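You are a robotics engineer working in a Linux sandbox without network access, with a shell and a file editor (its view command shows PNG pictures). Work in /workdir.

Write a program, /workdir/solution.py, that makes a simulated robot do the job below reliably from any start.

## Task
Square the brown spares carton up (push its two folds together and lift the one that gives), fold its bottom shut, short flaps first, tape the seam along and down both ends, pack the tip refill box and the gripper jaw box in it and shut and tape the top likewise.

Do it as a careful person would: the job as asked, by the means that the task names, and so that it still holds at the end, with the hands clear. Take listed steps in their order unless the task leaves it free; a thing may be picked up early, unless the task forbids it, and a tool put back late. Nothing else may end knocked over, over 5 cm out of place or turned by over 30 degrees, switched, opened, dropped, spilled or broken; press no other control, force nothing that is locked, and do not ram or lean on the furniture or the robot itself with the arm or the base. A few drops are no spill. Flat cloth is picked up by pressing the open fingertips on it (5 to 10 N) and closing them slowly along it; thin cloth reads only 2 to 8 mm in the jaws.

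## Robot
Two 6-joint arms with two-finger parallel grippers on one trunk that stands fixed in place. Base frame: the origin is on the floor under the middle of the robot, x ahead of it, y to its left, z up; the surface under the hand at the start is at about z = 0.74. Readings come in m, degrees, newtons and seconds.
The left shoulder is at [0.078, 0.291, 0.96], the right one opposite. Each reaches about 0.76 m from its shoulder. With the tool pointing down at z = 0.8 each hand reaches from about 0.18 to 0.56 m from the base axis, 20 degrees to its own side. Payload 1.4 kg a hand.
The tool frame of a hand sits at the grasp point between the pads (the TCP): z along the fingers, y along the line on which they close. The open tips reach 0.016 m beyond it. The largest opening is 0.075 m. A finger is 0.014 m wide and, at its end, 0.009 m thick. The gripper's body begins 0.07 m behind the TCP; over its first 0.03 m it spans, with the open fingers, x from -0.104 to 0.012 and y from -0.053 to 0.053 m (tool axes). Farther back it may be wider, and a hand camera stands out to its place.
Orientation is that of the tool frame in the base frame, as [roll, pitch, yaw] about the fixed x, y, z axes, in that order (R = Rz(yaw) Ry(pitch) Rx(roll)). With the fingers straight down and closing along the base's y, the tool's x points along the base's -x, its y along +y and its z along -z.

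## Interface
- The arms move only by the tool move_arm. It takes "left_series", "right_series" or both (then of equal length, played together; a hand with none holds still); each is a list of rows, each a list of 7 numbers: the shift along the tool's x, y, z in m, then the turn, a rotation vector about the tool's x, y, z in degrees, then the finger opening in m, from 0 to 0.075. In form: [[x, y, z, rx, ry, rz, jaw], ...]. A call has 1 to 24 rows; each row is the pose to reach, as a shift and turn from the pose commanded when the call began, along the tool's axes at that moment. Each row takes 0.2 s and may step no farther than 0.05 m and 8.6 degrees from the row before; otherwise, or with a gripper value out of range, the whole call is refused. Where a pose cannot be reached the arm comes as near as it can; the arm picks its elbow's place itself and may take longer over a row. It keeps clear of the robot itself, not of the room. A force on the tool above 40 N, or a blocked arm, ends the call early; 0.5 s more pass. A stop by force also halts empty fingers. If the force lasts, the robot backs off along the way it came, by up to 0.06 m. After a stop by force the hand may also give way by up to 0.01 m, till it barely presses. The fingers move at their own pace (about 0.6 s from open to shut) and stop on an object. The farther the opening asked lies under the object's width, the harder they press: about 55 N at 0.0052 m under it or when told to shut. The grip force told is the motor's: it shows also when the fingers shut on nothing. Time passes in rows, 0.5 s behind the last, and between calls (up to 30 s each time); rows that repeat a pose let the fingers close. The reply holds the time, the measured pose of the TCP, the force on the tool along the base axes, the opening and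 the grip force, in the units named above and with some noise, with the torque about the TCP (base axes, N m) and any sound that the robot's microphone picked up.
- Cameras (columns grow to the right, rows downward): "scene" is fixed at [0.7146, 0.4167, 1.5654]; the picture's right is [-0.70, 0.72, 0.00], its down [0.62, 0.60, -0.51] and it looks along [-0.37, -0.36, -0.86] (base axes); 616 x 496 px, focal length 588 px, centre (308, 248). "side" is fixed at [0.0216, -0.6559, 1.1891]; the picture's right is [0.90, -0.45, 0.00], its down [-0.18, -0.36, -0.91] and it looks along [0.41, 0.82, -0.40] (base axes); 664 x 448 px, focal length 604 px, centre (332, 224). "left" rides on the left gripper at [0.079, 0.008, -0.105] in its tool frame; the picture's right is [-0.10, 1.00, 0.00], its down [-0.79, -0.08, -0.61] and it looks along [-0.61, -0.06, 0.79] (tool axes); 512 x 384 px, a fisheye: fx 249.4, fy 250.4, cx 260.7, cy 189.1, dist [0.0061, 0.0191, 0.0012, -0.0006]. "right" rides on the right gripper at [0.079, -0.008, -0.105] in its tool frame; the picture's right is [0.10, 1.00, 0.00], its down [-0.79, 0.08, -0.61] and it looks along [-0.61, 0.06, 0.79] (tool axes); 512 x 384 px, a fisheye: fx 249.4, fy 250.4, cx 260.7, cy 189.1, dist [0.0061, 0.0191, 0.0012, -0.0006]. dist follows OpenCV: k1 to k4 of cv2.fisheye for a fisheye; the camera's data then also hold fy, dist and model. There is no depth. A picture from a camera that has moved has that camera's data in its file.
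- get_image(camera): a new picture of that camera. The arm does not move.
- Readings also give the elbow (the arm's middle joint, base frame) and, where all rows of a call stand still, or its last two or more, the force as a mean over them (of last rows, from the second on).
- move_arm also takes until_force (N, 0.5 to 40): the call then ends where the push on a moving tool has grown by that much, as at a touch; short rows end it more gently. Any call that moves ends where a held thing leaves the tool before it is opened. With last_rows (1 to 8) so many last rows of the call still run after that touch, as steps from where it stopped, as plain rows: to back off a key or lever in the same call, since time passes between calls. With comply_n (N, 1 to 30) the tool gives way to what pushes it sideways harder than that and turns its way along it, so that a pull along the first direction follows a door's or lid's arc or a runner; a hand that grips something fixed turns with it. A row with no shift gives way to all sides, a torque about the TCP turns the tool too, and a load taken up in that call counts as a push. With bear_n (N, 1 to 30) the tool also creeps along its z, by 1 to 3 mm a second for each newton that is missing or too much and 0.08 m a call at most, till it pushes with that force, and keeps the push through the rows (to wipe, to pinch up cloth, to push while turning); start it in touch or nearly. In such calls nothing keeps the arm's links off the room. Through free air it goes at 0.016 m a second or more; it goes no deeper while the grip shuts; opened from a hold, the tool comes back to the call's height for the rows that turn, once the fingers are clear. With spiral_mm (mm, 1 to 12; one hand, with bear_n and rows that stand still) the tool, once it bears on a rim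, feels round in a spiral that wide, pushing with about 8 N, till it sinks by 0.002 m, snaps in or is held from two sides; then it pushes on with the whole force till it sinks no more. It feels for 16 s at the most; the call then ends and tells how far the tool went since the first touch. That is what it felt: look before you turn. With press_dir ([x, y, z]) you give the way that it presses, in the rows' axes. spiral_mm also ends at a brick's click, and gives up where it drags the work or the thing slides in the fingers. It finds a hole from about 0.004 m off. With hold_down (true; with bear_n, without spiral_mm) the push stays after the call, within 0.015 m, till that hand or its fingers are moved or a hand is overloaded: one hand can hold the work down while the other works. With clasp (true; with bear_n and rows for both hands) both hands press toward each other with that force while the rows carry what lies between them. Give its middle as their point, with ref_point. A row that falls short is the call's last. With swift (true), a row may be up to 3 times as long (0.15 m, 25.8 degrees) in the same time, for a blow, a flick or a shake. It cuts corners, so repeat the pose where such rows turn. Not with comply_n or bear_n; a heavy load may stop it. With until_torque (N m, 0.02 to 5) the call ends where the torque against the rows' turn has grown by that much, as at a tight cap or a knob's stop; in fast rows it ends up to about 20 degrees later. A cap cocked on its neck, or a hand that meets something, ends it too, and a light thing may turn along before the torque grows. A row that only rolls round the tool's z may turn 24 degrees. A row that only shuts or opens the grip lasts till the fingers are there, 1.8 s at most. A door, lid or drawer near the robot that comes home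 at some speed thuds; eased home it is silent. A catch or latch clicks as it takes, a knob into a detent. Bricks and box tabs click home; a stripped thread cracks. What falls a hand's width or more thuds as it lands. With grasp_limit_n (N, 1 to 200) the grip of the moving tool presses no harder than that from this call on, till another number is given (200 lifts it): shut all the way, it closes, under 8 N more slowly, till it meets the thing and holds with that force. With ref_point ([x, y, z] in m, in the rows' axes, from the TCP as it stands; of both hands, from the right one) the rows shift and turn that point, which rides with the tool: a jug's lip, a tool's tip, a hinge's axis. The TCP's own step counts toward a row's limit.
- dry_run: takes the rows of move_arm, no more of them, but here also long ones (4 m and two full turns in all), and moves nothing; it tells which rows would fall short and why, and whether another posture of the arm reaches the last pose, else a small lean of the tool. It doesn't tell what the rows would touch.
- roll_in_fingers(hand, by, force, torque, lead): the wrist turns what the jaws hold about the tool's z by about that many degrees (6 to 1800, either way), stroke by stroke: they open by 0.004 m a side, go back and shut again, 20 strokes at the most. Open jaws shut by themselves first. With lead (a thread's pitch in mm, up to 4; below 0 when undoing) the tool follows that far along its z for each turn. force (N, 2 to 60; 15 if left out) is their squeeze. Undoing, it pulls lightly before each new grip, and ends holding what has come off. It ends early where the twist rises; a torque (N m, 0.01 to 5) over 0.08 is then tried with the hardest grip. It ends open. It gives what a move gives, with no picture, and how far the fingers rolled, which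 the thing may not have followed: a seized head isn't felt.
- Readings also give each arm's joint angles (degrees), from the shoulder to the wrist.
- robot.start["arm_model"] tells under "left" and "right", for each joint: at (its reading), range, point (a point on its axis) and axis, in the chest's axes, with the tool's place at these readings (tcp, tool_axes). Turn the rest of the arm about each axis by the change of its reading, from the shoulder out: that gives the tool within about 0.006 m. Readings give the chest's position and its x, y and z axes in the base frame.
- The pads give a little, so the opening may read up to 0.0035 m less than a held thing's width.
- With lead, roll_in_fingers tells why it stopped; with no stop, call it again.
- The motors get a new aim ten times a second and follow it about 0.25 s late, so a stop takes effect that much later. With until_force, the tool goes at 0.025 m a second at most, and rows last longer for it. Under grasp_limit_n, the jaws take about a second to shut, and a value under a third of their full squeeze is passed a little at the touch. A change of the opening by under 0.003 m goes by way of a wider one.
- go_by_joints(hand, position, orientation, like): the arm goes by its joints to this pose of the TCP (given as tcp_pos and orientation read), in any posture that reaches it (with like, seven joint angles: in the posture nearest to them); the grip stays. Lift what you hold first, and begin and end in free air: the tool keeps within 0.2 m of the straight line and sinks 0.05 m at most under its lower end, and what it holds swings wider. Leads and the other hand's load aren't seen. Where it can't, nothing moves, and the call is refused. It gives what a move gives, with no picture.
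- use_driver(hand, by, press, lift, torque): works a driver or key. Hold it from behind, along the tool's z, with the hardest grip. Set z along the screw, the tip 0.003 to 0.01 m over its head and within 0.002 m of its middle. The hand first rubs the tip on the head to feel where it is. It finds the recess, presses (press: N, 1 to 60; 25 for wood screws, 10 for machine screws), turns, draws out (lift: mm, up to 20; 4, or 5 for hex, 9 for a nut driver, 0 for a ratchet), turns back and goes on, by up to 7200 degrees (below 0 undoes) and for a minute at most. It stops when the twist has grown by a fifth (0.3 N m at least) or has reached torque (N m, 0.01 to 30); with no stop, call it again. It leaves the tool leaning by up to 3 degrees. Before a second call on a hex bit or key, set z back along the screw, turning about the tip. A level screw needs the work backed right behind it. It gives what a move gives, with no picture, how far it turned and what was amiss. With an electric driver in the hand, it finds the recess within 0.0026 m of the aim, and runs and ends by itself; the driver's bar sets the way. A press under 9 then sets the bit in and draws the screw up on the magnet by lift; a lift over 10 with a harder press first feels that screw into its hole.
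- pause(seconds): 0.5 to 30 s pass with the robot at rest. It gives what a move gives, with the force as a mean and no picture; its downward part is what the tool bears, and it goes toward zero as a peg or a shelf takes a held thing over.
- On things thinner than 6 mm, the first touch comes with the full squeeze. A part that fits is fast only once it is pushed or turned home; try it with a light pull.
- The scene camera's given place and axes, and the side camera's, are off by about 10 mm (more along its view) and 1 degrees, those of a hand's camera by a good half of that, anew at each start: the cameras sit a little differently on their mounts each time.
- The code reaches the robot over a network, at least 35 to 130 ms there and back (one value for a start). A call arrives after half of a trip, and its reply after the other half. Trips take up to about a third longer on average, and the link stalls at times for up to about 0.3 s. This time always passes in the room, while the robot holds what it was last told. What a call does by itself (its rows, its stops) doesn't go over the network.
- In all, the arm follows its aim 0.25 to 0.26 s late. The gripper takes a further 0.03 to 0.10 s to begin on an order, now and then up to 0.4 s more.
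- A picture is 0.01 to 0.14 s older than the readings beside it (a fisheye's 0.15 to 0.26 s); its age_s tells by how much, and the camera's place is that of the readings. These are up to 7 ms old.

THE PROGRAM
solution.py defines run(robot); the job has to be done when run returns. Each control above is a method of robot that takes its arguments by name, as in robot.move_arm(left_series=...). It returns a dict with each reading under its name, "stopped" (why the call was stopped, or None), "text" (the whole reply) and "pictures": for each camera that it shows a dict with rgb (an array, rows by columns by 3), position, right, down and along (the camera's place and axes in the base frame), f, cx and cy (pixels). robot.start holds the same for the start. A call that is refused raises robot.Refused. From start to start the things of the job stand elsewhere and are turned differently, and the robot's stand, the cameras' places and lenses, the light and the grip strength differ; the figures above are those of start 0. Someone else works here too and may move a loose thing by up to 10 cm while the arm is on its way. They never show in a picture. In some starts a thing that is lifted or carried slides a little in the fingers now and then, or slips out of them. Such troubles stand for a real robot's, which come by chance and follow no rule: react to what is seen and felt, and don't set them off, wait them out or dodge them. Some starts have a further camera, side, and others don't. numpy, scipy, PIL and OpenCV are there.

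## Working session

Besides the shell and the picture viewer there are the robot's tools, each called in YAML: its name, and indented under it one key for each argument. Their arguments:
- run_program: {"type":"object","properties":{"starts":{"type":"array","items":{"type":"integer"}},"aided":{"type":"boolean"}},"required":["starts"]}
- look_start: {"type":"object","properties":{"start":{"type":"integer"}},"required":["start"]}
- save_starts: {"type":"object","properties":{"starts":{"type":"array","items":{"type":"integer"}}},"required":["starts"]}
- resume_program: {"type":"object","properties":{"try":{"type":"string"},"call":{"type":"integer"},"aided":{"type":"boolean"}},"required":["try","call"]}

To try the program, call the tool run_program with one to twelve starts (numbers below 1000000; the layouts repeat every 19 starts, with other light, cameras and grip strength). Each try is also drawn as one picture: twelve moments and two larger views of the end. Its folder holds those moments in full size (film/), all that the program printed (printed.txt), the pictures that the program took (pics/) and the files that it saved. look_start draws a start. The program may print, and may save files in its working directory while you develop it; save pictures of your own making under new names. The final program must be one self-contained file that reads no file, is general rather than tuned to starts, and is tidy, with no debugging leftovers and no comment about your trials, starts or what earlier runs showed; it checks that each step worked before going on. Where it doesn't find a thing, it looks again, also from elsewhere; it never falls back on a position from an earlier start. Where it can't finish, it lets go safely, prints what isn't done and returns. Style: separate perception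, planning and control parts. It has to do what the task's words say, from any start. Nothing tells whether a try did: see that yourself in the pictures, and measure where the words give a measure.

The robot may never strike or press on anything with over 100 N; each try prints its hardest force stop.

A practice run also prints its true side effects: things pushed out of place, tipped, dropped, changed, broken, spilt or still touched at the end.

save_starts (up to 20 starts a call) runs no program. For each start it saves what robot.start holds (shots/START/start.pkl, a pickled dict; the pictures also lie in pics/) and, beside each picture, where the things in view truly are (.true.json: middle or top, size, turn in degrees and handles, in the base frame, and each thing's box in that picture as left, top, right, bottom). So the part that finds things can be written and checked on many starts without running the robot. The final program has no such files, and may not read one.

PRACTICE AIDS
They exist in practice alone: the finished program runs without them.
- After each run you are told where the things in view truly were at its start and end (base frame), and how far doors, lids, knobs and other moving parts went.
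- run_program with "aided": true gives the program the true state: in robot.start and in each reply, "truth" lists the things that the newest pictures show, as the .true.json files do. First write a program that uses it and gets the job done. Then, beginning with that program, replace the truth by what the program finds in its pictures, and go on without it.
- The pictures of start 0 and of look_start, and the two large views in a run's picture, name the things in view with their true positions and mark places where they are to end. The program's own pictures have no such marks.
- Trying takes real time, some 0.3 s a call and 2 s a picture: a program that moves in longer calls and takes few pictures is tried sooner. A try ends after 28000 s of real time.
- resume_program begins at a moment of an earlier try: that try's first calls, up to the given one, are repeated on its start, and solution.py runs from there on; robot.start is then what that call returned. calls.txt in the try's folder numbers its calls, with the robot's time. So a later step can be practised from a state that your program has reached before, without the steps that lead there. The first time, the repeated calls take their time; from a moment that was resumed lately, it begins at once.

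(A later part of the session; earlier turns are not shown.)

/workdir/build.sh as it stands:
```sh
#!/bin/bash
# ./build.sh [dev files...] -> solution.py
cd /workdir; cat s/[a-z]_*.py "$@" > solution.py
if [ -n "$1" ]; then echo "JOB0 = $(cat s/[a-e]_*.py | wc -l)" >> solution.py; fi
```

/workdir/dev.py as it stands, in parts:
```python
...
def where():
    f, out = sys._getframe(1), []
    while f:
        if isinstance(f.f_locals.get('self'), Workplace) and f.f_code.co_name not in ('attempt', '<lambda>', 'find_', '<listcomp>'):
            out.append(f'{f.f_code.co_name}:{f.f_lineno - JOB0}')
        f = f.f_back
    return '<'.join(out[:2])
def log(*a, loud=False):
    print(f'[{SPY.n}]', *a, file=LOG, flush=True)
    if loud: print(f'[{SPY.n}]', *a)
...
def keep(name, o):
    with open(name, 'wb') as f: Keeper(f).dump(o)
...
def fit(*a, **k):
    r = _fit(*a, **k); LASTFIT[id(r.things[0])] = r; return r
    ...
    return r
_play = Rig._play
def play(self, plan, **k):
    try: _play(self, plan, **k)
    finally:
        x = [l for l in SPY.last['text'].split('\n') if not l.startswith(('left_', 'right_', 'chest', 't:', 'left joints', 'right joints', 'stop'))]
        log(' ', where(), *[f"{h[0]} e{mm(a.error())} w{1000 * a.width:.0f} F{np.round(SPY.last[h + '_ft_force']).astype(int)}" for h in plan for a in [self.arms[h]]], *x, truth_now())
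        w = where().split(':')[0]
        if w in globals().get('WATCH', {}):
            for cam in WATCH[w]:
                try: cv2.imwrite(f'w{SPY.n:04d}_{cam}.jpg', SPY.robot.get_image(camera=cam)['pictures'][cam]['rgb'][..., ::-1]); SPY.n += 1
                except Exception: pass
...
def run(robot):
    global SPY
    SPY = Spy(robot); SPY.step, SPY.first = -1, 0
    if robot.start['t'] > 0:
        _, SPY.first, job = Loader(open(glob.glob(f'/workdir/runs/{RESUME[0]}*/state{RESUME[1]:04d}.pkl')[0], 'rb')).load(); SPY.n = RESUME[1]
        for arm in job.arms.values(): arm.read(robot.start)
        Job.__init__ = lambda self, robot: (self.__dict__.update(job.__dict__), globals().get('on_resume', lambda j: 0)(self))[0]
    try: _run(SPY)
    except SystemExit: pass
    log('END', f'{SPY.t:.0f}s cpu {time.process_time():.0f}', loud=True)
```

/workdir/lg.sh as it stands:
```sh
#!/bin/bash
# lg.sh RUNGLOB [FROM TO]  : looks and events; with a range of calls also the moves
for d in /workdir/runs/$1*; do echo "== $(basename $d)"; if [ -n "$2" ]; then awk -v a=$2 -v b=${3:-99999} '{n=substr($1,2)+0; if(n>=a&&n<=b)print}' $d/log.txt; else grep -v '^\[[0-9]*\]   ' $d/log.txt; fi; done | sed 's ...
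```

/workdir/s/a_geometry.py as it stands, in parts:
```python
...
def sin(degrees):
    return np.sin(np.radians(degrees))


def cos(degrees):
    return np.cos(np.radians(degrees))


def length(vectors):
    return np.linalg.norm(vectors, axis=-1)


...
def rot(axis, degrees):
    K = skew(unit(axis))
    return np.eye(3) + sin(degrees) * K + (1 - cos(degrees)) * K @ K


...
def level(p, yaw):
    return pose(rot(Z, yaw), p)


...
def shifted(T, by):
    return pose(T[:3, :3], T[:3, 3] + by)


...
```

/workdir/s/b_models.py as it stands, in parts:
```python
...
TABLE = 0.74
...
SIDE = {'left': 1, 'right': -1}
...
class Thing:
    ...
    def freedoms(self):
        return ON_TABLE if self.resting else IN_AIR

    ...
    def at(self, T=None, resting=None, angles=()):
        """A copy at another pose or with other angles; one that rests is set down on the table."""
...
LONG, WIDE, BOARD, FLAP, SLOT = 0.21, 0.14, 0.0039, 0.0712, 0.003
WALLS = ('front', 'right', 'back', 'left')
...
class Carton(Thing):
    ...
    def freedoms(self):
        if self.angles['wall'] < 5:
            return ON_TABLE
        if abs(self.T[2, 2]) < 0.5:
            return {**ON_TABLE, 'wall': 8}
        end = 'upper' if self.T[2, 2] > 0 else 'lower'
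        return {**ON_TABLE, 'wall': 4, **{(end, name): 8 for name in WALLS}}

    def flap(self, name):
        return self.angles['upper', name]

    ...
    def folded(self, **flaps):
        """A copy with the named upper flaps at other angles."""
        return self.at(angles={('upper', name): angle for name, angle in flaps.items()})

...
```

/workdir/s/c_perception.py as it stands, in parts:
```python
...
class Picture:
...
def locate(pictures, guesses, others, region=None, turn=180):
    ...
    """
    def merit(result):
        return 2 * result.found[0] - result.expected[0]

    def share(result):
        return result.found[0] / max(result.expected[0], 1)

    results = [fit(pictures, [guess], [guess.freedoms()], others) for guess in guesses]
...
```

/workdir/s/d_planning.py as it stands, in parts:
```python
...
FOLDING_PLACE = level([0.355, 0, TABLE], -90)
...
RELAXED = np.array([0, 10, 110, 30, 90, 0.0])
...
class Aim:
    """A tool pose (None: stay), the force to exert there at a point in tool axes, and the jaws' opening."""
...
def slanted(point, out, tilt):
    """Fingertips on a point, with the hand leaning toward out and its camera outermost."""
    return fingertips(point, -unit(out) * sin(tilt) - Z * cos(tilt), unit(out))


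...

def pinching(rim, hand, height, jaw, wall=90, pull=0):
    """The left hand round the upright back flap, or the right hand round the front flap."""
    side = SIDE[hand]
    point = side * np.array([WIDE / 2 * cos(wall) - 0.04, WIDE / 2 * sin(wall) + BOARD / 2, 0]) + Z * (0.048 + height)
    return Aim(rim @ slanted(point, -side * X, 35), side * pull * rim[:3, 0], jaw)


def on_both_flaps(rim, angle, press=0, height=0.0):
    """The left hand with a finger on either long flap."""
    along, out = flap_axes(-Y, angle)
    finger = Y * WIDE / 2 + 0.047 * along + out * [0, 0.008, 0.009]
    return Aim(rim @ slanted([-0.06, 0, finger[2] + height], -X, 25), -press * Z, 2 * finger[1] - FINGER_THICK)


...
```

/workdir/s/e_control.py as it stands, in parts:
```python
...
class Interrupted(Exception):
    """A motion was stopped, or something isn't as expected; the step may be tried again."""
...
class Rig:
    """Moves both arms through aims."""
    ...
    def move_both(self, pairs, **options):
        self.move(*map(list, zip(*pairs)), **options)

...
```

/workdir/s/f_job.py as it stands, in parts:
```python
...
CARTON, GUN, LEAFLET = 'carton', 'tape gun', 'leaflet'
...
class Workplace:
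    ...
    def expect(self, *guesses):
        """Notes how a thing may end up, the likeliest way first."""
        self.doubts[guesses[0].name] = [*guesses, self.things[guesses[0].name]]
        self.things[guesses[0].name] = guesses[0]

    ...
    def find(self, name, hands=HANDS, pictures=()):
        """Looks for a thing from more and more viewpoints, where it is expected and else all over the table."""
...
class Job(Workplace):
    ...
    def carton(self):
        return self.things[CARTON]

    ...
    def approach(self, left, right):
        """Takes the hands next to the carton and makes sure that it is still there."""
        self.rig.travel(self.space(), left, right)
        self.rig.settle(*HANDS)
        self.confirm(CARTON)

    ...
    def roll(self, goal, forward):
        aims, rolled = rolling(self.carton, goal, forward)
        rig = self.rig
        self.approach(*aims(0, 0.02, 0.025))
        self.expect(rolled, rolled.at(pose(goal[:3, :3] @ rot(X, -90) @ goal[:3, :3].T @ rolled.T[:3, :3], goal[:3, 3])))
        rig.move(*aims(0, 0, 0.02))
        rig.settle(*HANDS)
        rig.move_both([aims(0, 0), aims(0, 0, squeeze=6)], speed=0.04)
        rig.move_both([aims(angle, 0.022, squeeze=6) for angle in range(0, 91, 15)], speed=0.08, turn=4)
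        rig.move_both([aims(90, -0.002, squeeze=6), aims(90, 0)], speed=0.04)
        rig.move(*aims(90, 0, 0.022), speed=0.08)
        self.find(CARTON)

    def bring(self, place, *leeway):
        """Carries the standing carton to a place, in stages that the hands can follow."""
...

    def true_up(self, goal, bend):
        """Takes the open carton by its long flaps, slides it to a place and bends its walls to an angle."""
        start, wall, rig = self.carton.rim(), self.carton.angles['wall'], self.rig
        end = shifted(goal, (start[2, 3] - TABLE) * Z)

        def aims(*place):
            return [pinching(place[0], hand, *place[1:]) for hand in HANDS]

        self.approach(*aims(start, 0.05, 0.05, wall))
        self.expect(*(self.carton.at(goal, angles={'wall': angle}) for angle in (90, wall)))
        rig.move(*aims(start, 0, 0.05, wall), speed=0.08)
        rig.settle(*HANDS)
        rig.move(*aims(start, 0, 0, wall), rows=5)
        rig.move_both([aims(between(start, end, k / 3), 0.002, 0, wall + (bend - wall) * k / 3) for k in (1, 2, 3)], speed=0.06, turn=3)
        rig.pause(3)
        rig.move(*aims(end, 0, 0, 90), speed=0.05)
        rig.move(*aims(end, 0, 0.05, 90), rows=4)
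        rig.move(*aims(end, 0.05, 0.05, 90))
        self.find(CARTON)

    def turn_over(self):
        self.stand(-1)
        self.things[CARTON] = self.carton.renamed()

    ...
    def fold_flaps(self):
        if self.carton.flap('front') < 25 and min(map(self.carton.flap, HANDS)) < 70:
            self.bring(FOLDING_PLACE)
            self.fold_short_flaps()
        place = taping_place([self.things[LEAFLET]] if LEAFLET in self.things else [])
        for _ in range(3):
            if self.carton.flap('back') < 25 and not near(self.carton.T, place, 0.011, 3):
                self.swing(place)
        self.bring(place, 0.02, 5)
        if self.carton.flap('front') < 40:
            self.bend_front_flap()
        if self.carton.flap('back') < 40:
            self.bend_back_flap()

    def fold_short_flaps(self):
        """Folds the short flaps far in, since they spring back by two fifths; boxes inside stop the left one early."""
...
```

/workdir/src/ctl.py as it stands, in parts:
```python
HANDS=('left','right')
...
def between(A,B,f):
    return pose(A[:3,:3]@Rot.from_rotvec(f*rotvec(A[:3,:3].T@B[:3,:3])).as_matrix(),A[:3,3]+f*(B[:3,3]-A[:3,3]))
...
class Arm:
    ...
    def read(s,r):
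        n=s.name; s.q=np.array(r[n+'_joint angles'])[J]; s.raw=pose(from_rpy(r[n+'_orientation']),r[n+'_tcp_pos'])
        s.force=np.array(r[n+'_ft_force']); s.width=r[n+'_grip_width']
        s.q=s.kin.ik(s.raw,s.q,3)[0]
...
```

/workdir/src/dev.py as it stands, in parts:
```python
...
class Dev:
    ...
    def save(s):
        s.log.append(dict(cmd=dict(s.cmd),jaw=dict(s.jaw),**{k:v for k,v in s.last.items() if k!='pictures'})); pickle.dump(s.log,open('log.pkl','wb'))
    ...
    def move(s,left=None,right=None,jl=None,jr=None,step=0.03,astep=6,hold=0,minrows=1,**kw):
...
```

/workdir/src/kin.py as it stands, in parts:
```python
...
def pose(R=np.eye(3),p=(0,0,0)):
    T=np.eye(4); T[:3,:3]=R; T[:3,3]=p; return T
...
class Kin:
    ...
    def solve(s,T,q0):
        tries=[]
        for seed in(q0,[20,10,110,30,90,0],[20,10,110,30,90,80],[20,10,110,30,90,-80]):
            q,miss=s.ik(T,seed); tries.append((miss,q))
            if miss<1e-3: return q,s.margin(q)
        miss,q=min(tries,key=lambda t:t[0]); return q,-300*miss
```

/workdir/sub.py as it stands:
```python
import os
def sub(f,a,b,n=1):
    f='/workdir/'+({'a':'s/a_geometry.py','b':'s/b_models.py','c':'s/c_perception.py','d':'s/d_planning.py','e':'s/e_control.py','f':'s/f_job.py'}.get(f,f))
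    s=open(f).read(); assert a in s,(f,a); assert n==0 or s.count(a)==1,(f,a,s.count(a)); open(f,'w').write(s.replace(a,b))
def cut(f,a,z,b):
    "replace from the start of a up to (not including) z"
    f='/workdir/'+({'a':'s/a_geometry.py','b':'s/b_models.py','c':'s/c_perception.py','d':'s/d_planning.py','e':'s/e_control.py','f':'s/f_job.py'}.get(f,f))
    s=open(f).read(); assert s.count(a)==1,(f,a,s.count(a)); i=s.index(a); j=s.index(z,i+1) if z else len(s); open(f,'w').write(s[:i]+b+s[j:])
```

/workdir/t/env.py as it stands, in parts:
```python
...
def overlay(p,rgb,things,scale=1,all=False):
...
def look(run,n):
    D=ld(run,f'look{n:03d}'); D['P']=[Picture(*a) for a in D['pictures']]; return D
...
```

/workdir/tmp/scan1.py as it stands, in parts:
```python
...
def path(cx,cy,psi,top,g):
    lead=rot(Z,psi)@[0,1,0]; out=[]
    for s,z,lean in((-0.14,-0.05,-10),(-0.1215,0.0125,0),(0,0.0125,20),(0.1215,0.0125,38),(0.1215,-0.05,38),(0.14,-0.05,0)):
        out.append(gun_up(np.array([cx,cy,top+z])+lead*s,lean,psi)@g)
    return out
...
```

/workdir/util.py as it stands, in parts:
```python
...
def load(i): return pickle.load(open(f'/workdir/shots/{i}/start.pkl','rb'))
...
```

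```bash
cd /workdir; ./lg.sh 055 107 | sed 's/<[a-z_]*:[0-9]*//' | grep -v "view:\|approach:"
```

```text
== 055_start2
[161] STEP fold its bottom shut and tape it 302s cpu 1
[161] BEND 90
[169] L1 confirm:72 carton seen 148/220 s2.3 1s [365 -2 862] y-88 up1.0 w71 -1,6,6,-1 0,0,0,0 err [4 0 1] 0.4 truew72 0,0,0,0 0,0,0,0
[170] true_up:415 l e[-1 -1 -3] w50 F[3 -2 0] r e[2 -1 2] w50 F[1 1 1] 
[171] true_up:416 l e[1 -2 -1] w50 F[2 -2 1] r e[0 1 -4] w50 F[-1 0 1] 
[172] true_up:416 l e[-1 0 1] w50 F[-1 -1 -2] r e[-2 1 -2] w50 F[0 0 -1] 
[173] true_up:416 r e[-2 -2 0] w50 F[0 0 0] 
[174] true_up:417 l e[0 1 3] w2 F[0 0 0] r e[-2 -3 0] w2 F[0 1 -1] | [356 -2 862] y-88 r0 p0 w72 1,0,-1,0
[175] true_up:418 l e[-3 -2 -1] w2 F[3 -1 1] r e[-4 -3 -3] w2 F[2 2 1] | [349 -2 862] y-91 r-0 p0 w90 1,0,-0,0
[177] true_up:420 l e[-5 0 0] w2 F[2 -3 2] r e[-6 -6 -2] w2 F[0 0 5] 
[178] true_up:421 l e[-4 0 -1] w50 F[2 -2 1] r e[3 -1 0] w50 F[1 0 1] | [349 -2 861] y-91 r-0 p-0 w91 1,0,-0,0
[179] true_up:422 l e[4 -3 6] w50 F[-2 0 -1] r e[5 1 -1] w50 F[0 0 -2] 
[184] L2 find:62 carton seen 278/360 s2.1 2s [351 0 862] y-91 up1.0 w91 1,3,1,-2 0,0,0,0 err [2 2 1] 0.4 truew91 1,0,-0,0 1,0,0,0
[184] BEND 105
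[192] L3 confirm:72 carton seen 157/203 s1.9 1s [352 -1 862] y-92 up1.0 w91 2,5,3,0 0,0,0,0 err [3 1 1] 0.6 truew91 1,0,-0,0 1,0,0,0
[193] true_up:415 l e[-4 0 -5] w50 F[2 -1 0] r e[-3 0 -3] w50 F[0 0 0] 
[194] true_up:416 l e[1 -2 1] w50 F[3 -1 1] r e[2 2 1] w50 F[0 0 0] 
[195] true_up:416 l e[-1 -1 0] w50 F[-1 0 -1] r e[0 1 2] w50 F[0 1 -1] 
[196] true_up:416 r e[-3 -1 -1] w50 F[-2 -1 0] 
[197] true_up:417 l e[-3 1 0] w2 F[0 0 0] r e[-2 -2 -1] w2 F[-3 0 0] | [344 0 862] y-90 r0 p0 w89 2,0,-2,0
[198] true_up:418 l e[-3 -1 -2] w2 F[3 -1 1] r e[-3 -1 -2] w2 F[1 1 -1] | [348 -2 862] y-90 r-0 p0 w102 2,0,-1,0
[200] true_up:420 l e[-2 0 -1] w2 F[-2 1 0] r e[-2 -1 -3] w2 F[-1 -2 0] | [354 0 862] y-90 r-0 p-0 w87 0,0,-0,0
[201] true_up:421 l e[3 -3 0] w50 F[-2 1 0] r e[2 0 -2] w50 F[-2 -1 -1] | [354 0 861] y-90 r0 p-0 w87 0,0,-0,0
[202] true_up:422 l e[3 -2 4] w50 F[-2 0 0] r e[4 2 -4] w50 F[-1 -1 0] 
[207] L4 find:62 carton seen 308/403 s2.0 1s [355 2 862] y-90 up1.0 w87 0,3,1,-2 0,0,0,0 err [1 2 1] 0.4 truew87 0,0,-0,0 1,0,0,0
[207] BEND 120
[215] L5 confirm:72 carton seen 144/200 s2.2 1s [357 -1 862] y-90 up1.0 w86 0,4,3,-0 0,0,0,0 err [3 -1 1] 0.2 truew87 0,0,-0,0 1,0,0,0
[216] true_up:415 l e[-4 1 -4] w50 F[2 -2 0] r e[0 -1 2] w50 F[1 0 1] 
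[217] true_up:416 l e[1 0 -2] w50 F[-1 0 -1] r e[1 1 -2] w50 F[0 0 1] 
[218] true_up:416 l e[3 1 1] w50 F[0 0 -1] r e[-2 1 -2] w50 F[-1 0 0] 
[219] true_up:416 l e[-1 3 -1] w50 F[2 -1 0] r e[-2 -2 0] w50 F[0 0 -1] 
[220] true_up:417 l e[-3 2 -2] w2 F[2 0 0] r e[-4 -3 1] w2 F[-1 0 0] | [348 -1 862] y-89 r0 p-0 w87 1,0,-2,0
[221] true_up:418 l e[-5 1 -4] w2 F[3 -2 0] r e[-5 -2 -2] w2 F[0 3 0] | [347 -2 862] y-89 r-0 p-0 w118 1,0,-1,0
[223] true_up:420 l e[0 -2 -3] w2 F[-2 2 0] r e[0 -5 -2] w2 F[-1 -2 0] | [356 -5 862] y-90 r0 p0 w88 -0,0,0,0
[224] true_up:421 l e[1 -2 -3] w50 F[-1 1 -1] r e[3 -1 -3] w50 F[-1 -1 -1] | [358 -5 861] y-91 r-0 p0 w88 -0,0,0,0
[225] true_up:422 l e[3 -3 3] w50 F[-2 1 -1] r e[5 2 -4] w50 F[0 -1 0] 
[230] L6 find:62 carton seen 273/314 s2.2 1s [359 -3 862] y-91 up1.0 w88 -0,3,2,-1 0,0,0,0 err [2 1 1] 0.5 truew88 -0,0,0,0 1,0,0,0
[230] BEND 90
[238] L7 confirm:72 carton seen 148/192 s2.6 1s [359 -8 862] y-92 up1.0 w87 0,2,1,-0 0,0,0,0 err [1 -4 1] 1.4 truew88 -0,0,0,0 1,0,0,0
[239] true_up:415 l e[-3 3 -5] w50 F[3 0 0] r e[-3 0 2] w50 F[-1 0 1] 
[240] true_up:416 l e[2 1 -2] w50 F[0 0 0] r e[1 1 -2] w50 F[0 0 2] 
[241] true_up:416 l e[1 -1 0] w50 F[0 -1 -1] r e[1 -2 -2] w50 F[0 1 -2] 
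[242] true_up:416 r e[-2 -3 -1] w50 F[1 0 -2] 
[243] true_up:417 l e[-2 1 1] w3 F[1 0 0] r e[-2 -2 0] w2 F[0 1 0] | [353 -4 862] y-90 r-0 p-0 w88 1,0,-1,0
[244] true_up:418 l e[-4 -2 -3] w2 F[2 -2 1] r e[-1 -2 0] w2 F[2 1 0] | [350 -4 863] y-90 r-1 p0 w89 1,0,-0,0
[246] true_up:420 l e[-4 -1 -1] w2 F[3 -3 2] r e[-3 -4 0] w2 F[2 2 2] | [350 -4 862] y-90 r-0 p0 w89 1,0,-1,0
[247] true_up:421 l e[1 -4 1] w50 F[3 -1 1] r e[-2 -2 0] w50 F[0 0 1] | [350 -4 861] y-90 r0 p-0 w89 1,0,-1,0
[248] true_up:422 l e[3 -4 5] w50 F[-3 2 -2] r e[4 3 1] w50 F[0 0 0] 
[253] L8 find:62 carton seen 286/374 s2.1 2s [352 -2 862] y-90 up1.0 w89 0,3,1,-1 0,0,0,0 err [3 3 1] 0.2 truew89 1,0,-1,0 1,0,1,0
[253] BEND 75
[261] L9 confirm:72 carton seen 158/257 s2.1 0s [352 -6 862] y-90 up1.0 w89 1,-1,1,-0 0,0,0,0 err [2 -2 1] 0.3 truew89 1,0,-1,0 1,0,1,0
[262] true_up:415 l e[0 0 -3] w50 F[3 -1 0] r e[0 -2 3] w50 F[0 0 2] 
[263] true_up:416 l e[-1 2 -4] w50 F[-1 0 -2] r e[2 0 -2] w50 F[-1 -1 0] 
[264] true_up:416 l e[-1 3 1] w50 F[0 0 -1] r e[-2 1 -1] w50 F[-1 0 -1] 
[265] true_up:416 l e[-1 2 -2] w50 F[3 -1 0] r e[-2 -2 0] w50 F[0 0 -1] 
[266] true_up:417 l e[-2 -4 -2] w3 F[2 -2 0] r e[0 -3 2] w2 F[0 0 0] | [350 -6 862] y-90 r-0 p0 w88 0,0,-0,0
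[267] true_up:418 l e[0 -4 -1] w3 F[-2 2 -2] r e[-2 -6 -2] w2 F[-1 -3 1] | [354 -3 863] y-91 r1 p-0 w75 1,0,-1,0
[269] true_up:420 l e[1 -1 0] w3 F[3 -1 1] r e[1 -2 2] w2 F[1 2 3] | [354 0 863] y-90 r0 p-1 w89 -0,0,-0,0
[270] true_up:421 l e[-5 2 -4] w50 F[3 -1 -1] r e[-4 -1 -1] w50 F[1 1 -1] | [354 2 861] y-90 r0 p0 w89 -0,0,-0,0
[271] true_up:422 l e[3 -2 6] w50 F[-2 1 0] r e[3 4 2] w50 F[0 0 -1] 
[276] L10 find:62 carton seen 265/333 s2.1 1s [355 3 862] y-89 up1.0 w89 -0,4,1,-2 0,0,0,0 err [1 1 1] 0.1 truew89 -0,0,-0,0 1,0,1,0
[276] BEND 110
[284] L11 confirm:72 carton seen 151/226 s2.2 1s [355 0 862] y-89 up1.0 w88 -0,4,4,-0 0,0,0,0 err [2 -2 1] 0.2 truew89 -0,0,-0,0 1,0,1,0
[285] true_up:415 l e[-1 0 -5] w50 F[3 -2 0] r e[1 -2 3] w50 F[0 1 0] 
[286] true_up:416 l e[1 -1 -2] w50 F[-1 0 -1] r e[1 1 -2] w50 F[0 0 0] 
[287] true_up:416 l e[0 -1 2] w50 F[1 0 -1] r e[-4 0 -4] w50 F[-1 -1 -1] 
[288] true_up:416 l e[-2 -1 3] w50 F[-2 1 0] r e[-4 -2 0] w50 F[0 0 -2] 
[289] true_up:417 l e[-1 0 1] w2 F[-1 0 0] r e[-2 -4 2] w2 F[0 2 0] | [350 2 862] y-91 r0 p0 w89 1,0,-0,0
[290] true_up:418 l e[-1 -2 -1] w2 F[2 -2 2] r e[-2 -4 -1] w2 F[1 3 2] | [350 -1 861] y-90 r0 p0 w107 1,0,-1,0
[292] true_up:420 l e[-2 -2 0] w2 F[-2 1 0] r e[-1 -6 -1] w2 F[-2 -2 1] | [354 -2 861] y-90 r0 p-0 w88 0,0,0,0
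[293] true_up:421 l e[3 -4 1] w50 F[-1 1 -1] r e[3 -1 -1] w50 F[-1 -1 0] | [355 -2 861] y-90 r-0 p0 w88 0,0,0,0
[294] true_up:422 l e[3 -3 3] w50 F[-2 1 0] r e[5 1 -3] w50 F[0 0 0] 
[299] L12 find:62 carton seen 268/334 s2.2 2s [356 0 862] y-90 up1.0 w88 -0,3,2,-1 0,0,0,0 err [1 2 1] 0.4 truew88 0,0,0,0 1,0,1,0
[299] END 491s cpu 26
```

```bash
cd /workdir; export OMP_NUM_THREADS=1; python3 - <<'E'
import sys; sys.path.insert(0,'t')
from env import *
print(K['left'].low,K['left'].high)
for yaw in (-80,-90,-95,-100,-105,-115):
    rim=level([0.36,0,0.912],yaw)
    print(yaw,[ (K[h].solve(pinching(rim,h,0,0).T,RELAXED)) for h in HANDS])
D=look('055',1)
ims=[overlay(p,np.clip(p.rgb*1.3,0,255).astype(np.uint8),[D['thing']]) for p in D['P']]
ims[0]=cv2.resize(ims[0][100:400,100:500],None,fx=1.28,fy=1.28)
Image.fromarray(np.hstack([i[:384] for i in ims])).save('tmp/a.png')
E
```

```text
[-148.  -88.    2.  -88.    2. -118.] [173. 118. 175.  88. 178. 118.]
-80 [(array([ 27.6,  21.4,  84.2,  51.2,  63. , -46.8]), np.float64(6.009787682079133e-05)), (array([ 36.7,   3.2, 105.9,  53.5,  59.2, -58.5]), np.float64(5.00724621979985e-06))]
-90 [(array([ 27.7,  28.2,  73.9,  59.9,  59.5, -57.4]), np.float64(1.0877395888563438e-05)), (array([ 40.5,  -0.3, 110.3,  45.6,  64.2, -43.8]), np.float64(1.840031994691598e-06))]
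-95 [(array([ 27.9,  31.9,  68. ,  64.8,  58.1, -62.7]), np.float64(5.16444902530289e-05)), (array([ 42.6,  -1.5, 111.8,  42.4,  67.3, -36.8]), np.float64(1.6366984020406e-06))]
-100 [(array([ 28.3,  35.9,  61.4,  70.3,  57. , -68.1]), np.float64(6.960493367806894e-06)), (array([ 44.8,  -2.3, 112.9,  39.6,  70.7, -30. ]), np.float64(1.585439388272139e-06))]
-105 [(array([ 28.7,  40.4,  53.9,  76.3,  56.1, -73.4]), np.float64(3.6079871001333095e-05)), (array([ 46.9,  -2.6, 113.5,  37.4,  74.3, -23.6]), np.float64(2.0858473024487422e-06))]
-115 [(array([ 29.9,  52.4,  32.2,  88. ,  55.1, -84. ]), np.float64(0.0213954024077371)), (array([ 51. ,  -2. , 113.3,  34.5,  82. , -11.5]), np.float64(3.794394313703148e-06))]
```

View /workdir/tmp/a.png

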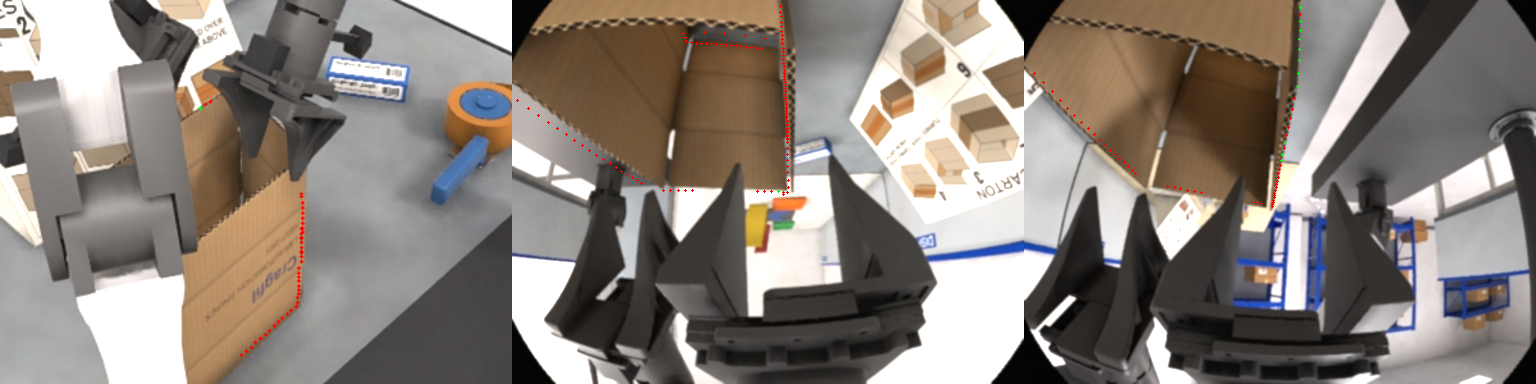

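```bash
cd /workdir; python3 - <<'E'
from sub import *
cut('f',"    def true_up(self, goal, bend):","    def turn_over(self):",'''    def true_up(self, goal):
        """Takes the open carton by its long flaps and slides it to a place with its walls square."""
        start, wall, rig = self.carton.rim(), self.carton.angles['wall'], self.rig
        end = shifted(goal, (start[2, 3] - TABLE) * Z)

        def aims(share, height, jaw):
            return [pinching(between(start, end, share), hand, height, jaw, wall + share * (91 - wall)) for hand in HANDS]

        self.approach(*aims(0, 0.05, 0.055))
        self.expect(self.carton.at(goal, angles={'wall': 90}))
        rig.move(*aims(0, 0, 0.055), speed=0.08)
        rig.move(*aims(0, 0, 0), rows=5)
        rig.move_both([aims(share, 0.003, 0) for share in (0.3, 0.6, 1)], speed=0.06, turn=3)
        rig.move(*aims(1, 0, 0.05), rows=4)
        rig.move(*aims(1, 0.05, 0.05))
        self.find(CARTON)

''')
cut('d',"def pinching(rim, hand","def on_both_flaps",'''def pinching(rim, hand, height, jaw, wall=90):
    """The left hand round the upright back flap, or the right hand round the front flap."""
    side = SIDE[hand]
    point = side * np.array([WIDE / 2 * cos(wall) - 0.04, WIDE / 2 * sin(wall) + BOARD / 2, 0]) + Z * (0.048 + height)
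    return Aim(rim @ slanted(point, -side * X, 35), jaw=jaw)


''')
sub('f',"""            self.bring(FOLDING_PLACE)
            self.fold_short_flaps()""","""            self.set_square()
            self.fold_short_flaps()""")
sub('f',"    def true_up(self, goal):",'''    def set_square(self):
        """Brings the carton before the robot. While both its ends are open, its walls give way easily."""
        for _ in range(3):
            if abs(self.carton.angles['wall'] - 90) < 6:
                return self.bring(FOLDING_PLACE)
            self.bring(FOLDING_PLACE, 0.05, 9)
            self.true_up(FOLDING_PLACE)
        raise Interrupted('the carton does not stay square')

    def true_up(self, goal):''')
sub('f',"""        self.expect(rolled, rolled.at(pose(goal[:3, :3] @ rot(X, -90) @ goal[:3, :3].T @ rolled.T[:3, :3], goal[:3, 3])))
""","""        self.expect(rolled, rolled.at(pose(rot(Y, 90) @ rolled.T[:3, :3], goal[:3, 3] + 0.15 * X)))
""")
sub('c',"""    def merit(result):
        return 2 * result.found[0] - result.expected[0]
""","""    def merit(result):
        \"\"\"Of fits that look alike, the one that lies nearest to a guess of the same posture is preferred.\"\"\"
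        T = result.things[0].T
        way = min(length((T - guess.T)[:3, 3]) + length((T - guess.T)[2, :3]) for guess in guesses)
        return 2 * result.found[0] - result.expected[0] - 100 * way
""")
s=open('dev.py').read()
s=s.replace("""        w = where().split(':')[0]
""","""        w = where().split(':')[0]
        MOVES.extend(dict(n=SPY.n, h=h, w=where(), q=a.q, aim=a.q_aim, ways=a.ways, trim=a.trim, wrench=a.wrench, load=a.load and a.load.name, F=SPY.last[h + '_ft_force'], rows=len(plan[h])) for h in plan for a in [self.arms[h]])
""").replace("_play = Rig._play","MOVES = []\n_play = Rig._play").replace("    log('END',","    keep('moves.pkl', MOVES)\n    log('END',")
open('dev.py','w').write(s)
E
cat > tmp/x.py <<'E'
LAST=4; RESUME=('055_start2',299); INTS=1
E
./build.sh dev.py tmp/x.py
```

```text
(no output)
```

resume_program:
  try: "055_start2"
  call: 138
  aided: true

```text
start 2: the program ran to its end; ended at 388 s after 28 calls; force stops 0; side effects: none; picture: runs/056_start2/film.png
truly, at the start (base frame, m): brown spares carton middle [0.39, -0.05, 0.742], turned -90.0 degrees; tip refill box middle [0.485, 0.206, 0.761], turned -52.0 degrees; brown spares carton inside top [0.345, -0.05, 0.813], turned -90.0 degrees; gripper jaw box middle [0.536, -0.48, 0.758], turned -148.0 degrees; blue tape gun middle [0.33, -0.479, 0.769], turned -82.0 degrees; brown spares carton right bottom flap middle [0.308, -0.225, 0.744], turned to -0.0 degrees (shut 90.0, open 0.0); brown spares carton back bottom flap middle [0.304, -0.19, 0.751], turned to 0.0 degrees (shut 90.0, open 0.0); brown spares carton right wall middle [0.39, -0.225, 0.744], turned to 2.0 degrees (shut 90.0, open 0.0); brown spares carton back wall middle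 [0.39, -0.19, 0.751], turned to 178.0 degrees (shut 90.0, open 0.0); plunger middle [0.51, 0.766, 0.778], turned -90.0 degrees; brown spares carton right top flap middle [0.472, -0.225, 0.744], turned to -0.0 degrees (shut 90.0, open 0.0); drive bar middle [0.335, 0.825, 0.761], turned -90.0 degrees
truly, at the end (base frame, m): brown spares carton middle [0.383, 0.096, 0.742], turned -95.0 degrees; tip refill box middle [0.423, 0.343, 0.761], turned 10.0 degrees; brown spares carton inside top [0.339, 0.1, 0.813], turned -95.0 degrees; gripper jaw box middle [0.536, -0.48, 0.758], turned -148.0 degrees; brown spares carton left bottom flap middle [0.308, 0.194, 0.813], turned to 0.0 degrees (shut 90.0, open 0.0); brown spares carton left wall middle [0.391, 0.188, 0.813], turned to 77.7 degrees (shut 90.0, open 0.0); brown spares carton back bottom flap middle [0.295, 0.073, 0.882], turned to 0.0 degrees (shut 90.0, open 0.0); brown spares carton back wall middle [0.381, 0.067, 0.882], turned to 102.3 degrees (shut 90.0, open 0.0); brown spares carton left top flap middle [0.473, 0.181, 0.813], turned to 0.0 degrees (shut 90.0, open 0.0); blue tape gun middle [0.33, -0.479, 0.769], turned -82.0 degrees; brown spares carton back top flap middle [0.467, 0.06, 0.882], turned to 0.0 degrees (shut 90.0, open 0.0); brown spares carton front bottom flap middle [0.297, 0.103, 0.742], turned to 0.1 degrees (shut 90.0, open 0.0); brown spares carton right wall middle [0.374, -0.025, 0.812], turned to 77.7 degrees (shut 90.0, open 0.0); brown spares carton right bottom flap middle [0.292, -0.019, 0.812], turned to 0.0 degrees (shut 90.0, open 0.0); brown spares carton right top flap middle [0.456, -0.031, 0.812], turned to 1.4 degrees (shut 90.0, open 0.0); brown spares carton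 front top flap middle [0.469, 0.089, 0.742], turned to 0.1 degrees (shut 90.0, open 0.0)
truly, parts that move: brown spares carton right bottom flap turns from 90 (shut) to 0 (open) degrees: -0 at the start, -0 to -0 on the way, 0 at the end; brown spares carton back bottom flap turns from 90 (shut) to 0 (open) degrees: 0 at the start, 0 to 0 on the way, 0 at the end; brown spares carton right wall turns from 90 (shut) to 0 (open) degrees: 2 at the start, 2 to 135 on the way, 77.7 at the end; brown spares carton back wall turns from 90 (shut) to 0 (open) degrees: 178 at the start, 45 to 178 on the way, 102.3 at the end; brown spares carton right top flap turns from 90 (shut) to 0 (open) degrees: -0 at the start, -0 to 1.4 on the way, 1.4 at the end; brown spares carton left wall turns from 90 (shut) to 0 (open) degrees: 2 at the start, 2 to 135 on the way, 77.7 at the end; brown spares carton left top flap turns from 90 (shut) to 0 (open) degrees: 0 at the start, 0 to 0 on the way, 0 at the end; brown spares carton left bottom flap turns from 90 (shut) to 0 (open) degrees: 0 at the start, 0 to 0 on the way, 0 at the end
[307] INTERRUPTED confirm:77<approach:234 the carton has moved
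Gave up: the carton is nowhere to be seen. Not done: fold its bottom shut and tape it; turn the carton over; pack the tip refill box; pack the gripper jaw box; fold the top shut and tape it; take the hands away.
[327] END 388s cpu 90
```

resume_program:
  try: "055_start2"
  call: 299
  aided: true

```text
start 2: the program ran to its end; ended at 557 s after 36 calls; force stops 0; side effects: none; picture: runs/057_start2/film.png
truly, at the start (base frame, m): brown spares carton middle [0.39, -0.05, 0.742], turned -90.0 degrees; tip refill box middle [0.485, 0.206, 0.761], turned -52.0 degrees; brown spares carton inside top [0.345, -0.05, 0.813], turned -90.0 degrees; gripper jaw box middle [0.536, -0.48, 0.758], turned -148.0 degrees; blue tape gun middle [0.33, -0.479, 0.769], turned -82.0 degrees; brown spares carton right bottom flap middle [0.308, -0.225, 0.744], turned to -0.0 degrees (shut 90.0, open 0.0); brown spares carton back bottom flap middle [0.304, -0.19, 0.751], turned to 0.0 degrees (shut 90.0, open 0.0); brown spares carton right wall middle [0.39, -0.225, 0.744], turned to 2.0 degrees (shut 90.0, open 0.0); brown spares carton back wall middle [0.39, -0.19, 0.751], turned to 178.0 degrees (shut 90.0, open 0.0); plunger middle [0.51, 0.766, 0.778], turned -90.0 degrees; brown spares carton right top flap middle [0.472, -0.225, 0.744], turned to -0.0 degrees (shut 90.0, open 0.0); drive bar middle [0.335, 0.825, 0.761], turned -90.0 degrees
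truly, at the end (base frame, m): brown spares carton middle [0.295, 0.001, 0.861], turned -87.0 degrees; tip refill box middle [0.423, 0.343, 0.761], turned 10.0 degrees; brown spares carton inside top [0.367, 0.005, 0.906], turned -87.0 degrees; gripper jaw box middle [0.536, -0.48, 0.758], turned -148.0 degrees; brown spares carton front bottom flap middle [0.295, 0.001, 0.948], turned to 0.1 degrees (shut 90.0, open 0.0); brown spares carton right bottom flap middle [0.371, -0.068, 0.904], turned to 97.3 degrees (shut 90.0, open 0.0); brown spares carton left bottom flap middle [0.363, 0.075, 0.904], turned to 96.8 degrees (shut 90.0, open 0.0); brown spares carton right wall middle [0.372, -0.103, 0.861], turned to 88.9 degrees (shut 90.0, open 0.0); brown spares carton left wall middle [0.362, 0.11, 0.861], turned to 88.9 degrees (shut 90.0, open 0.0); brown spares carton back bottom flap middle [0.438, 0.006, 0.948], turned to 0.4 degrees (shut 90.0, open 0.0); brown spares carton right top flap middle [0.372, -0.103, 0.779], turned to 0.0 degrees (shut 90.0, open 0.0); brown spares carton back wall middle [0.439, 0.006, 0.861], turned to 91.1 degrees (shut 90.0, open 0.0); brown spares carton left top flap middle [0.362, 0.11, 0.779], turned to 0.0 degrees (shut 90.0, open 0.0); brown spares carton front top flap middle [0.294, 0.001, 0.775], turned to -1.0 degrees (shut 90.0, open 0.0); brown spares carton back top flap middle [0.438, 0.006, 0.775], turned to 1.3 degrees (shut 90.0, open 0.0)
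truly, parts that move: brown spares carton right bottom flap turns from 90 (shut) to 0 (open) degrees: -0 at the start, -0 to 160.8 on the way, 97.3 at the end; brown spares carton back bottom flap turns from 90 (shut) to 0 (open) degrees: 0 at the start, -1.6 to 0.4 on the way, 0.4 at the end; brown spares carton right wall turns from 90 (shut) to 0 (open) degrees: 2 at the start, 2 to 117.5 on the way, 88.9 at the end; brown spares carton back wall turns from 90 (shut) to 0 (open) degrees: 178 at the start, 62.5 to 178 on the way, 91.1 at the end; brown spares carton right top flap turns from 90 (shut) to 0 (open) degrees: -0 at the start, -0 to -0 on the way, 0 at the end; brown spares carton left bottom flap turns from 90 (shut) to 0 (open) degrees: 0 at the start, 0 to 160.1 on the way, 96.8 at the end; brown spares carton front bottom flap turns from 90 (shut) to 0 (open) degrees: 0.1 at the start, -0.2 to 1.7 on the way, 0.1 at the end; brown spares carton left wall turns from 90 (shut) to 0 (open) degrees: 71.5 at the start, 71.5 to 117.5 on the way, 88.9 at the end
[317] INTERRUPTED fold_short_flaps:477<fold_flaps:448 a short flap sprang back
[335] INTERRUPTED fold_short_flaps:477<fold_flaps:448 a short flap sprang back
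[335] END 556s cpu 12
```

```bash
cd /workdir; ./lg.sh 057 107 | sed 's/<[a-z_]*:[0-9]*//' | grep -v "view:\|approach:"
```

```text
== 057_start2
[299] STEP fold its bottom shut and tape it 492s cpu 1
[307] L1 confirm:72 carton seen 168/189 s2.1 0s [351 1 862] y-90 up1.0 w89 0,3,3,-7 0,0,0,0 err [-3 1 1] 0.2 truew89 0,0,0,0 1,0,1,0
[308] fold_short_flaps:472 l e[-2 0 0] w0 F[1 2 0] r e[-2 -3 0] w0 F[2 -1 0] | [354 1 862] y-90 r-0 p-0 w88 0,1,0,1
[310] fold_short_flaps:473 l e[-3 -2 -2] w0 F[1 -8 3] r e[-4 2 0] w0 F[0 8 4] | [356 0 861] y-90 r0 p0 w88 0,160,0,160
[312] fold_short_flaps:475 l e[1 -2 2] w0 F[0 0 -1] r e[0 1 1] w0 F[0 0 0] | [354 0 861] y-89 r0 p0 w88 0,95,0,95
[317] L2 find:62 carton seen 276/305 s2.2 4s [358 0 862] y-89 up1.0 w88 -2,57,2,91 0,0,0,0 err [3 0 1] 0.0 truew88 0,95,0,95 -1,0,1,0
[317] INTERRUPTED fold_short_flaps:477 a short flap sprang back
[318] back_off:191 l e[3 -4 -2] w0 F[-1 0 -2] r e[3 1 -2] w0 F[-2 0 -2] 
[326] L3 confirm:72 carton seen 228/262 s1.8 1s [353 1 862] y-89 up1.0 w88 -1,60,-0,91 0,0,0,0 err [-1 1 1] 0.1 truew88 0,95,0,95 -1,0,1,0
[327] fold_short_flaps:472 l e[-2 0 -2] w0 F[0 -1 1] r e[0 -4 -3] w0 F[0 -1 0] 
[328] fold_short_flaps:473 l e[-4 -1 -1] w0 F[0 -7 5] r e[-4 1 0] w0 F[-1 8 6] | [357 0 861] y-89 r-0 p-0 w88 0,161,0,160
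[330] fold_short_flaps:475 l e[-3 0 1] w0 F[-1 0 -2] r e[-3 0 2] w0 F[0 1 -1] | [356 -2 861] y-89 r0 p0 w89 0,97,0,97
[335] L4 find:62 carton seen 264/301 s2.3 3s [359 -1 862] y-89 up1.0 w89 -2,61,2,91 0,0,0,0 err [3 1 1] 0.1 truew89 0,97,0,97 -1,0,1,0
[335] INTERRUPTED fold_short_flaps:477 a short flap sprang back
[335] END 556s cpu 12
```

```bash
cd /workdir; export OMP_NUM_THREADS=1; cat >> t/env.py <<'E'
def show(D,things=None,gain=1.3,crop=(100,400,100,500)):
    things=things or [D['thing']]; r=fit(D['P'],things[:1],[things[0].freedoms()],D['others']); ims=[]
    for p,T in zip(D['P'],r.cameras):
        p=copy.copy(p); p.T=T; im=overlay(p,np.clip(p.rgb*gain,0,255).astype(np.uint8),list(r.things)+things[1:]+list(D['others']))
        if im.shape[0]>400: a,b,c,d=crop; im=cv2.resize(im[a:b,c:d],(512,384))
        ims.append(im)
    while len(ims)%3 and len(ims)>3: ims.append(ims[0]*0)
    Image.fromarray(np.vstack([np.hstack(ims[i:i+3]) for i in range(0,len(ims),3)])).save('/workdir/tmp/a.png'); return r
E
python3 - <<'E'
import sys; sys.path.insert(0,'t')
from env import *
D=look('057',2)
for g in D['guesses']:
    r=fit(D['P'],[g],[g.freedoms()],D['others']); print([round(g.flap(w)) for w in WALLS],[round(r.things[0].flap(w)) for w in WALLS],r.found,r.expected)
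show(D)
E
```

```text
[0, 97, 3, 99] [-2, 103, 2, 100] [272] [301.]
[0, 97, 3, 50] [-2, 103, 2, 50] [267] [302.]
[0, 50, 3, 90] [-2, 57, 2, 91] [276] [305.]
[0, 50, 3, 50] [-2, 57, 2, 50] [272] [305.]
[0, 3, 3, -7] [-1, 3, 2, 0] [230] [297.]
```

View /workdir/tmp/a.png

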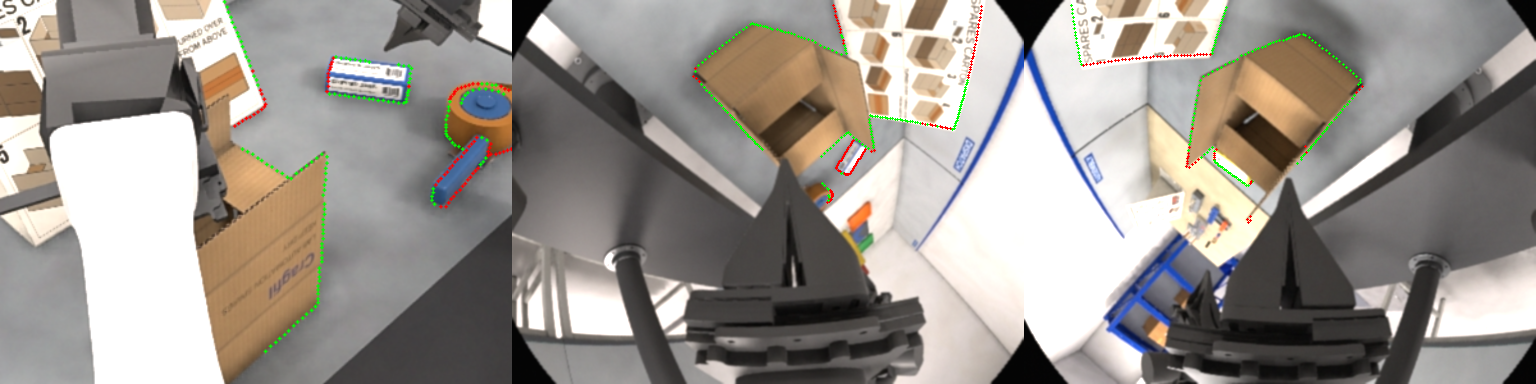

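```bash
cd /workdir; python3 - <<'E'
from sub import *
sub('c',"""Of fits that look alike, the one that lies nearest to a guess of the same posture is preferred.""","""Of fits that look alike, the first is preferred, and then the nearest to a guess of the same posture.""")
sub('c',"return 2 * result.found[0] - result.expected[0] - 100 * way","return 2 * result.found[0] - result.expected[0] - 100 * way + 15 * (result is results[0])")
E
cat > tmp/x.py <<'E'
LAST=4; RESUME=('057_start2',335); INTS=1
def on_resume(job): job.things[CARTON]=job.carton.folded(left=97,right=97)
E
./build.sh dev.py tmp/x.py
```

```text
(no output)
```

resume_program:
  try: "057_start2"
  call: 335
  aided: true

```text
start 2: the program ran to its end; ended at 779 s after 148 calls; force stops 0; side effects: spares back bottom is still touched; spares front bottom is still touched; spares gun is still touched; picture: runs/058_start2/film.png
truly, at the start (base frame, m): brown spares carton middle [0.39, -0.05, 0.742], turned -90.0 degrees; tip refill box middle [0.485, 0.206, 0.761], turned -52.0 degrees; brown spares carton inside top [0.345, -0.05, 0.813], turned -90.0 degrees; gripper jaw box middle [0.536, -0.48, 0.758], turned -148.0 degrees; blue tape gun middle [0.33, -0.479, 0.769], turned -82.0 degrees; brown spares carton right bottom flap middle [0.308, -0.225, 0.744], turned to -0.0 degrees (shut 90.0, open 0.0); brown spares carton back bottom flap middle [0.304, -0.19, 0.751], turned to 0.0 degrees (shut 90.0, open 0.0); brown spares carton right wall middle [0.39, -0.225, 0.744], turned to 2.0 degrees (shut 90.0, open 0.0); brown spares carton back wall middle [0.39, -0.19, 0.751], turned to 178.0 degrees (shut 90.0, open 0.0); plunger middle [0.51, 0.766, 0.778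], turned -90.0 degrees; brown spares carton right top flap middle [0.472, -0.225, 0.744], turned to -0.0 degrees (shut 90.0, open 0.0); drive bar middle [0.335, 0.825, 0.761], turned -90.0 degrees
truly, at the end (base frame, m): brown spares carton middle [0.387, -0.073, 0.861], turned -32.0 degrees; tip refill box middle [0.423, 0.343, 0.761], turned 10.0 degrees; brown spares carton inside top [0.425, -0.012, 0.906], turned -32.0 degrees; gripper jaw box middle [0.536, -0.48, 0.758], turned -148.0 degrees; brown spares carton left bottom flap middle [0.366, 0.022, 0.904], turned to 96.5 degrees (shut 90.0, open 0.0); brown spares carton front bottom flap middle [0.406, -0.043, 0.912], turned to 90.5 degrees (shut 90.0, open 0.0); brown spares carton left wall middle [0.337, 0.043, 0.861], turned to 87.2 degrees (shut 90.0, open 0.0); blue tape gun middle [0.489, -0.056, 1.064], turned 170.0 degrees; brown spares carton back bottom flap middle [0.449, 0.015, 0.912], turned to 90.6 degrees (shut 90.0, open 0.0); brown spares carton back wall middle [0.468, 0.045, 0.861], turned to 92.8 degrees (shut 90.0, open 0.0); brown spares carton right bottom flap middle [0.489, -0.051, 0.904], turned to 96.9 degrees (shut 90.0, open 0.0); brown spares carton left top flap middle [0.337, 0.043, 0.779], turned to 0.0 degrees (shut 90.0, open 0.0); brown spares carton front top flap middle [0.387, -0.073, 0.775], turned to 0.3 degrees (shut 90.0, open 0.0); brown spares carton right wall middle [0.518, -0.071, 0.861], turned to 87.2 degrees (shut 90.0, open 0.0); brown spares carton right top flap middle [0.518, -0.071, 0.779], turned to 0.0 degrees (shut 90.0, open 0.0); leaflet middle [0.714, -0.12, 0.873], turned -90.0 degrees
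truly, parts that move: brown spares carton right bottom flap turns from 90 (shut) to 0 (open) degrees: -0 at the start, -0 to 160.8 on the way, 96.9 at the end; brown spares carton back bottom flap turns from 90 (shut) to 0 (open) degrees: 0 at the start, -1.6 to 90.6 on the way, 90.6 at the end; brown spares carton right wall turns from 90 (shut) to 0 (open) degrees: 2 at the start, 2 to 88.9 on the way, 87.2 at the end; brown spares carton back wall turns from 90 (shut) to 0 (open) degrees: 178 at the start, 91.1 to 178 on the way, 92.8 at the end; brown spares carton right top flap turns from 90 (shut) to 0 (open) degrees: -0 at the start, -0 to -0 on the way, 0 at the end; brown spares carton left bottom flap turns from 90 (shut) to 0 (open) degrees: 0 at the start, 0 to 160.1 on the way, 96.5 at the end; brown spares carton front bottom flap turns from 90 (shut) to 0 (open) degrees: 0.1 at the start, 0.1 to 90.5 on the way, 90.5 at the end; brown spares carton left wall turns from 90 (shut) to 0 (open) degrees: 88.8 at the start, 87.2 to 88.9 on the way, 87.2 at the end
[453] INTERRUPTED tape:551<close_end:440 a pose was out of reach
[483] INTERRUPTED tape:551<close_end:440 a pose was out of reach
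[483] END 779s cpu 29
```

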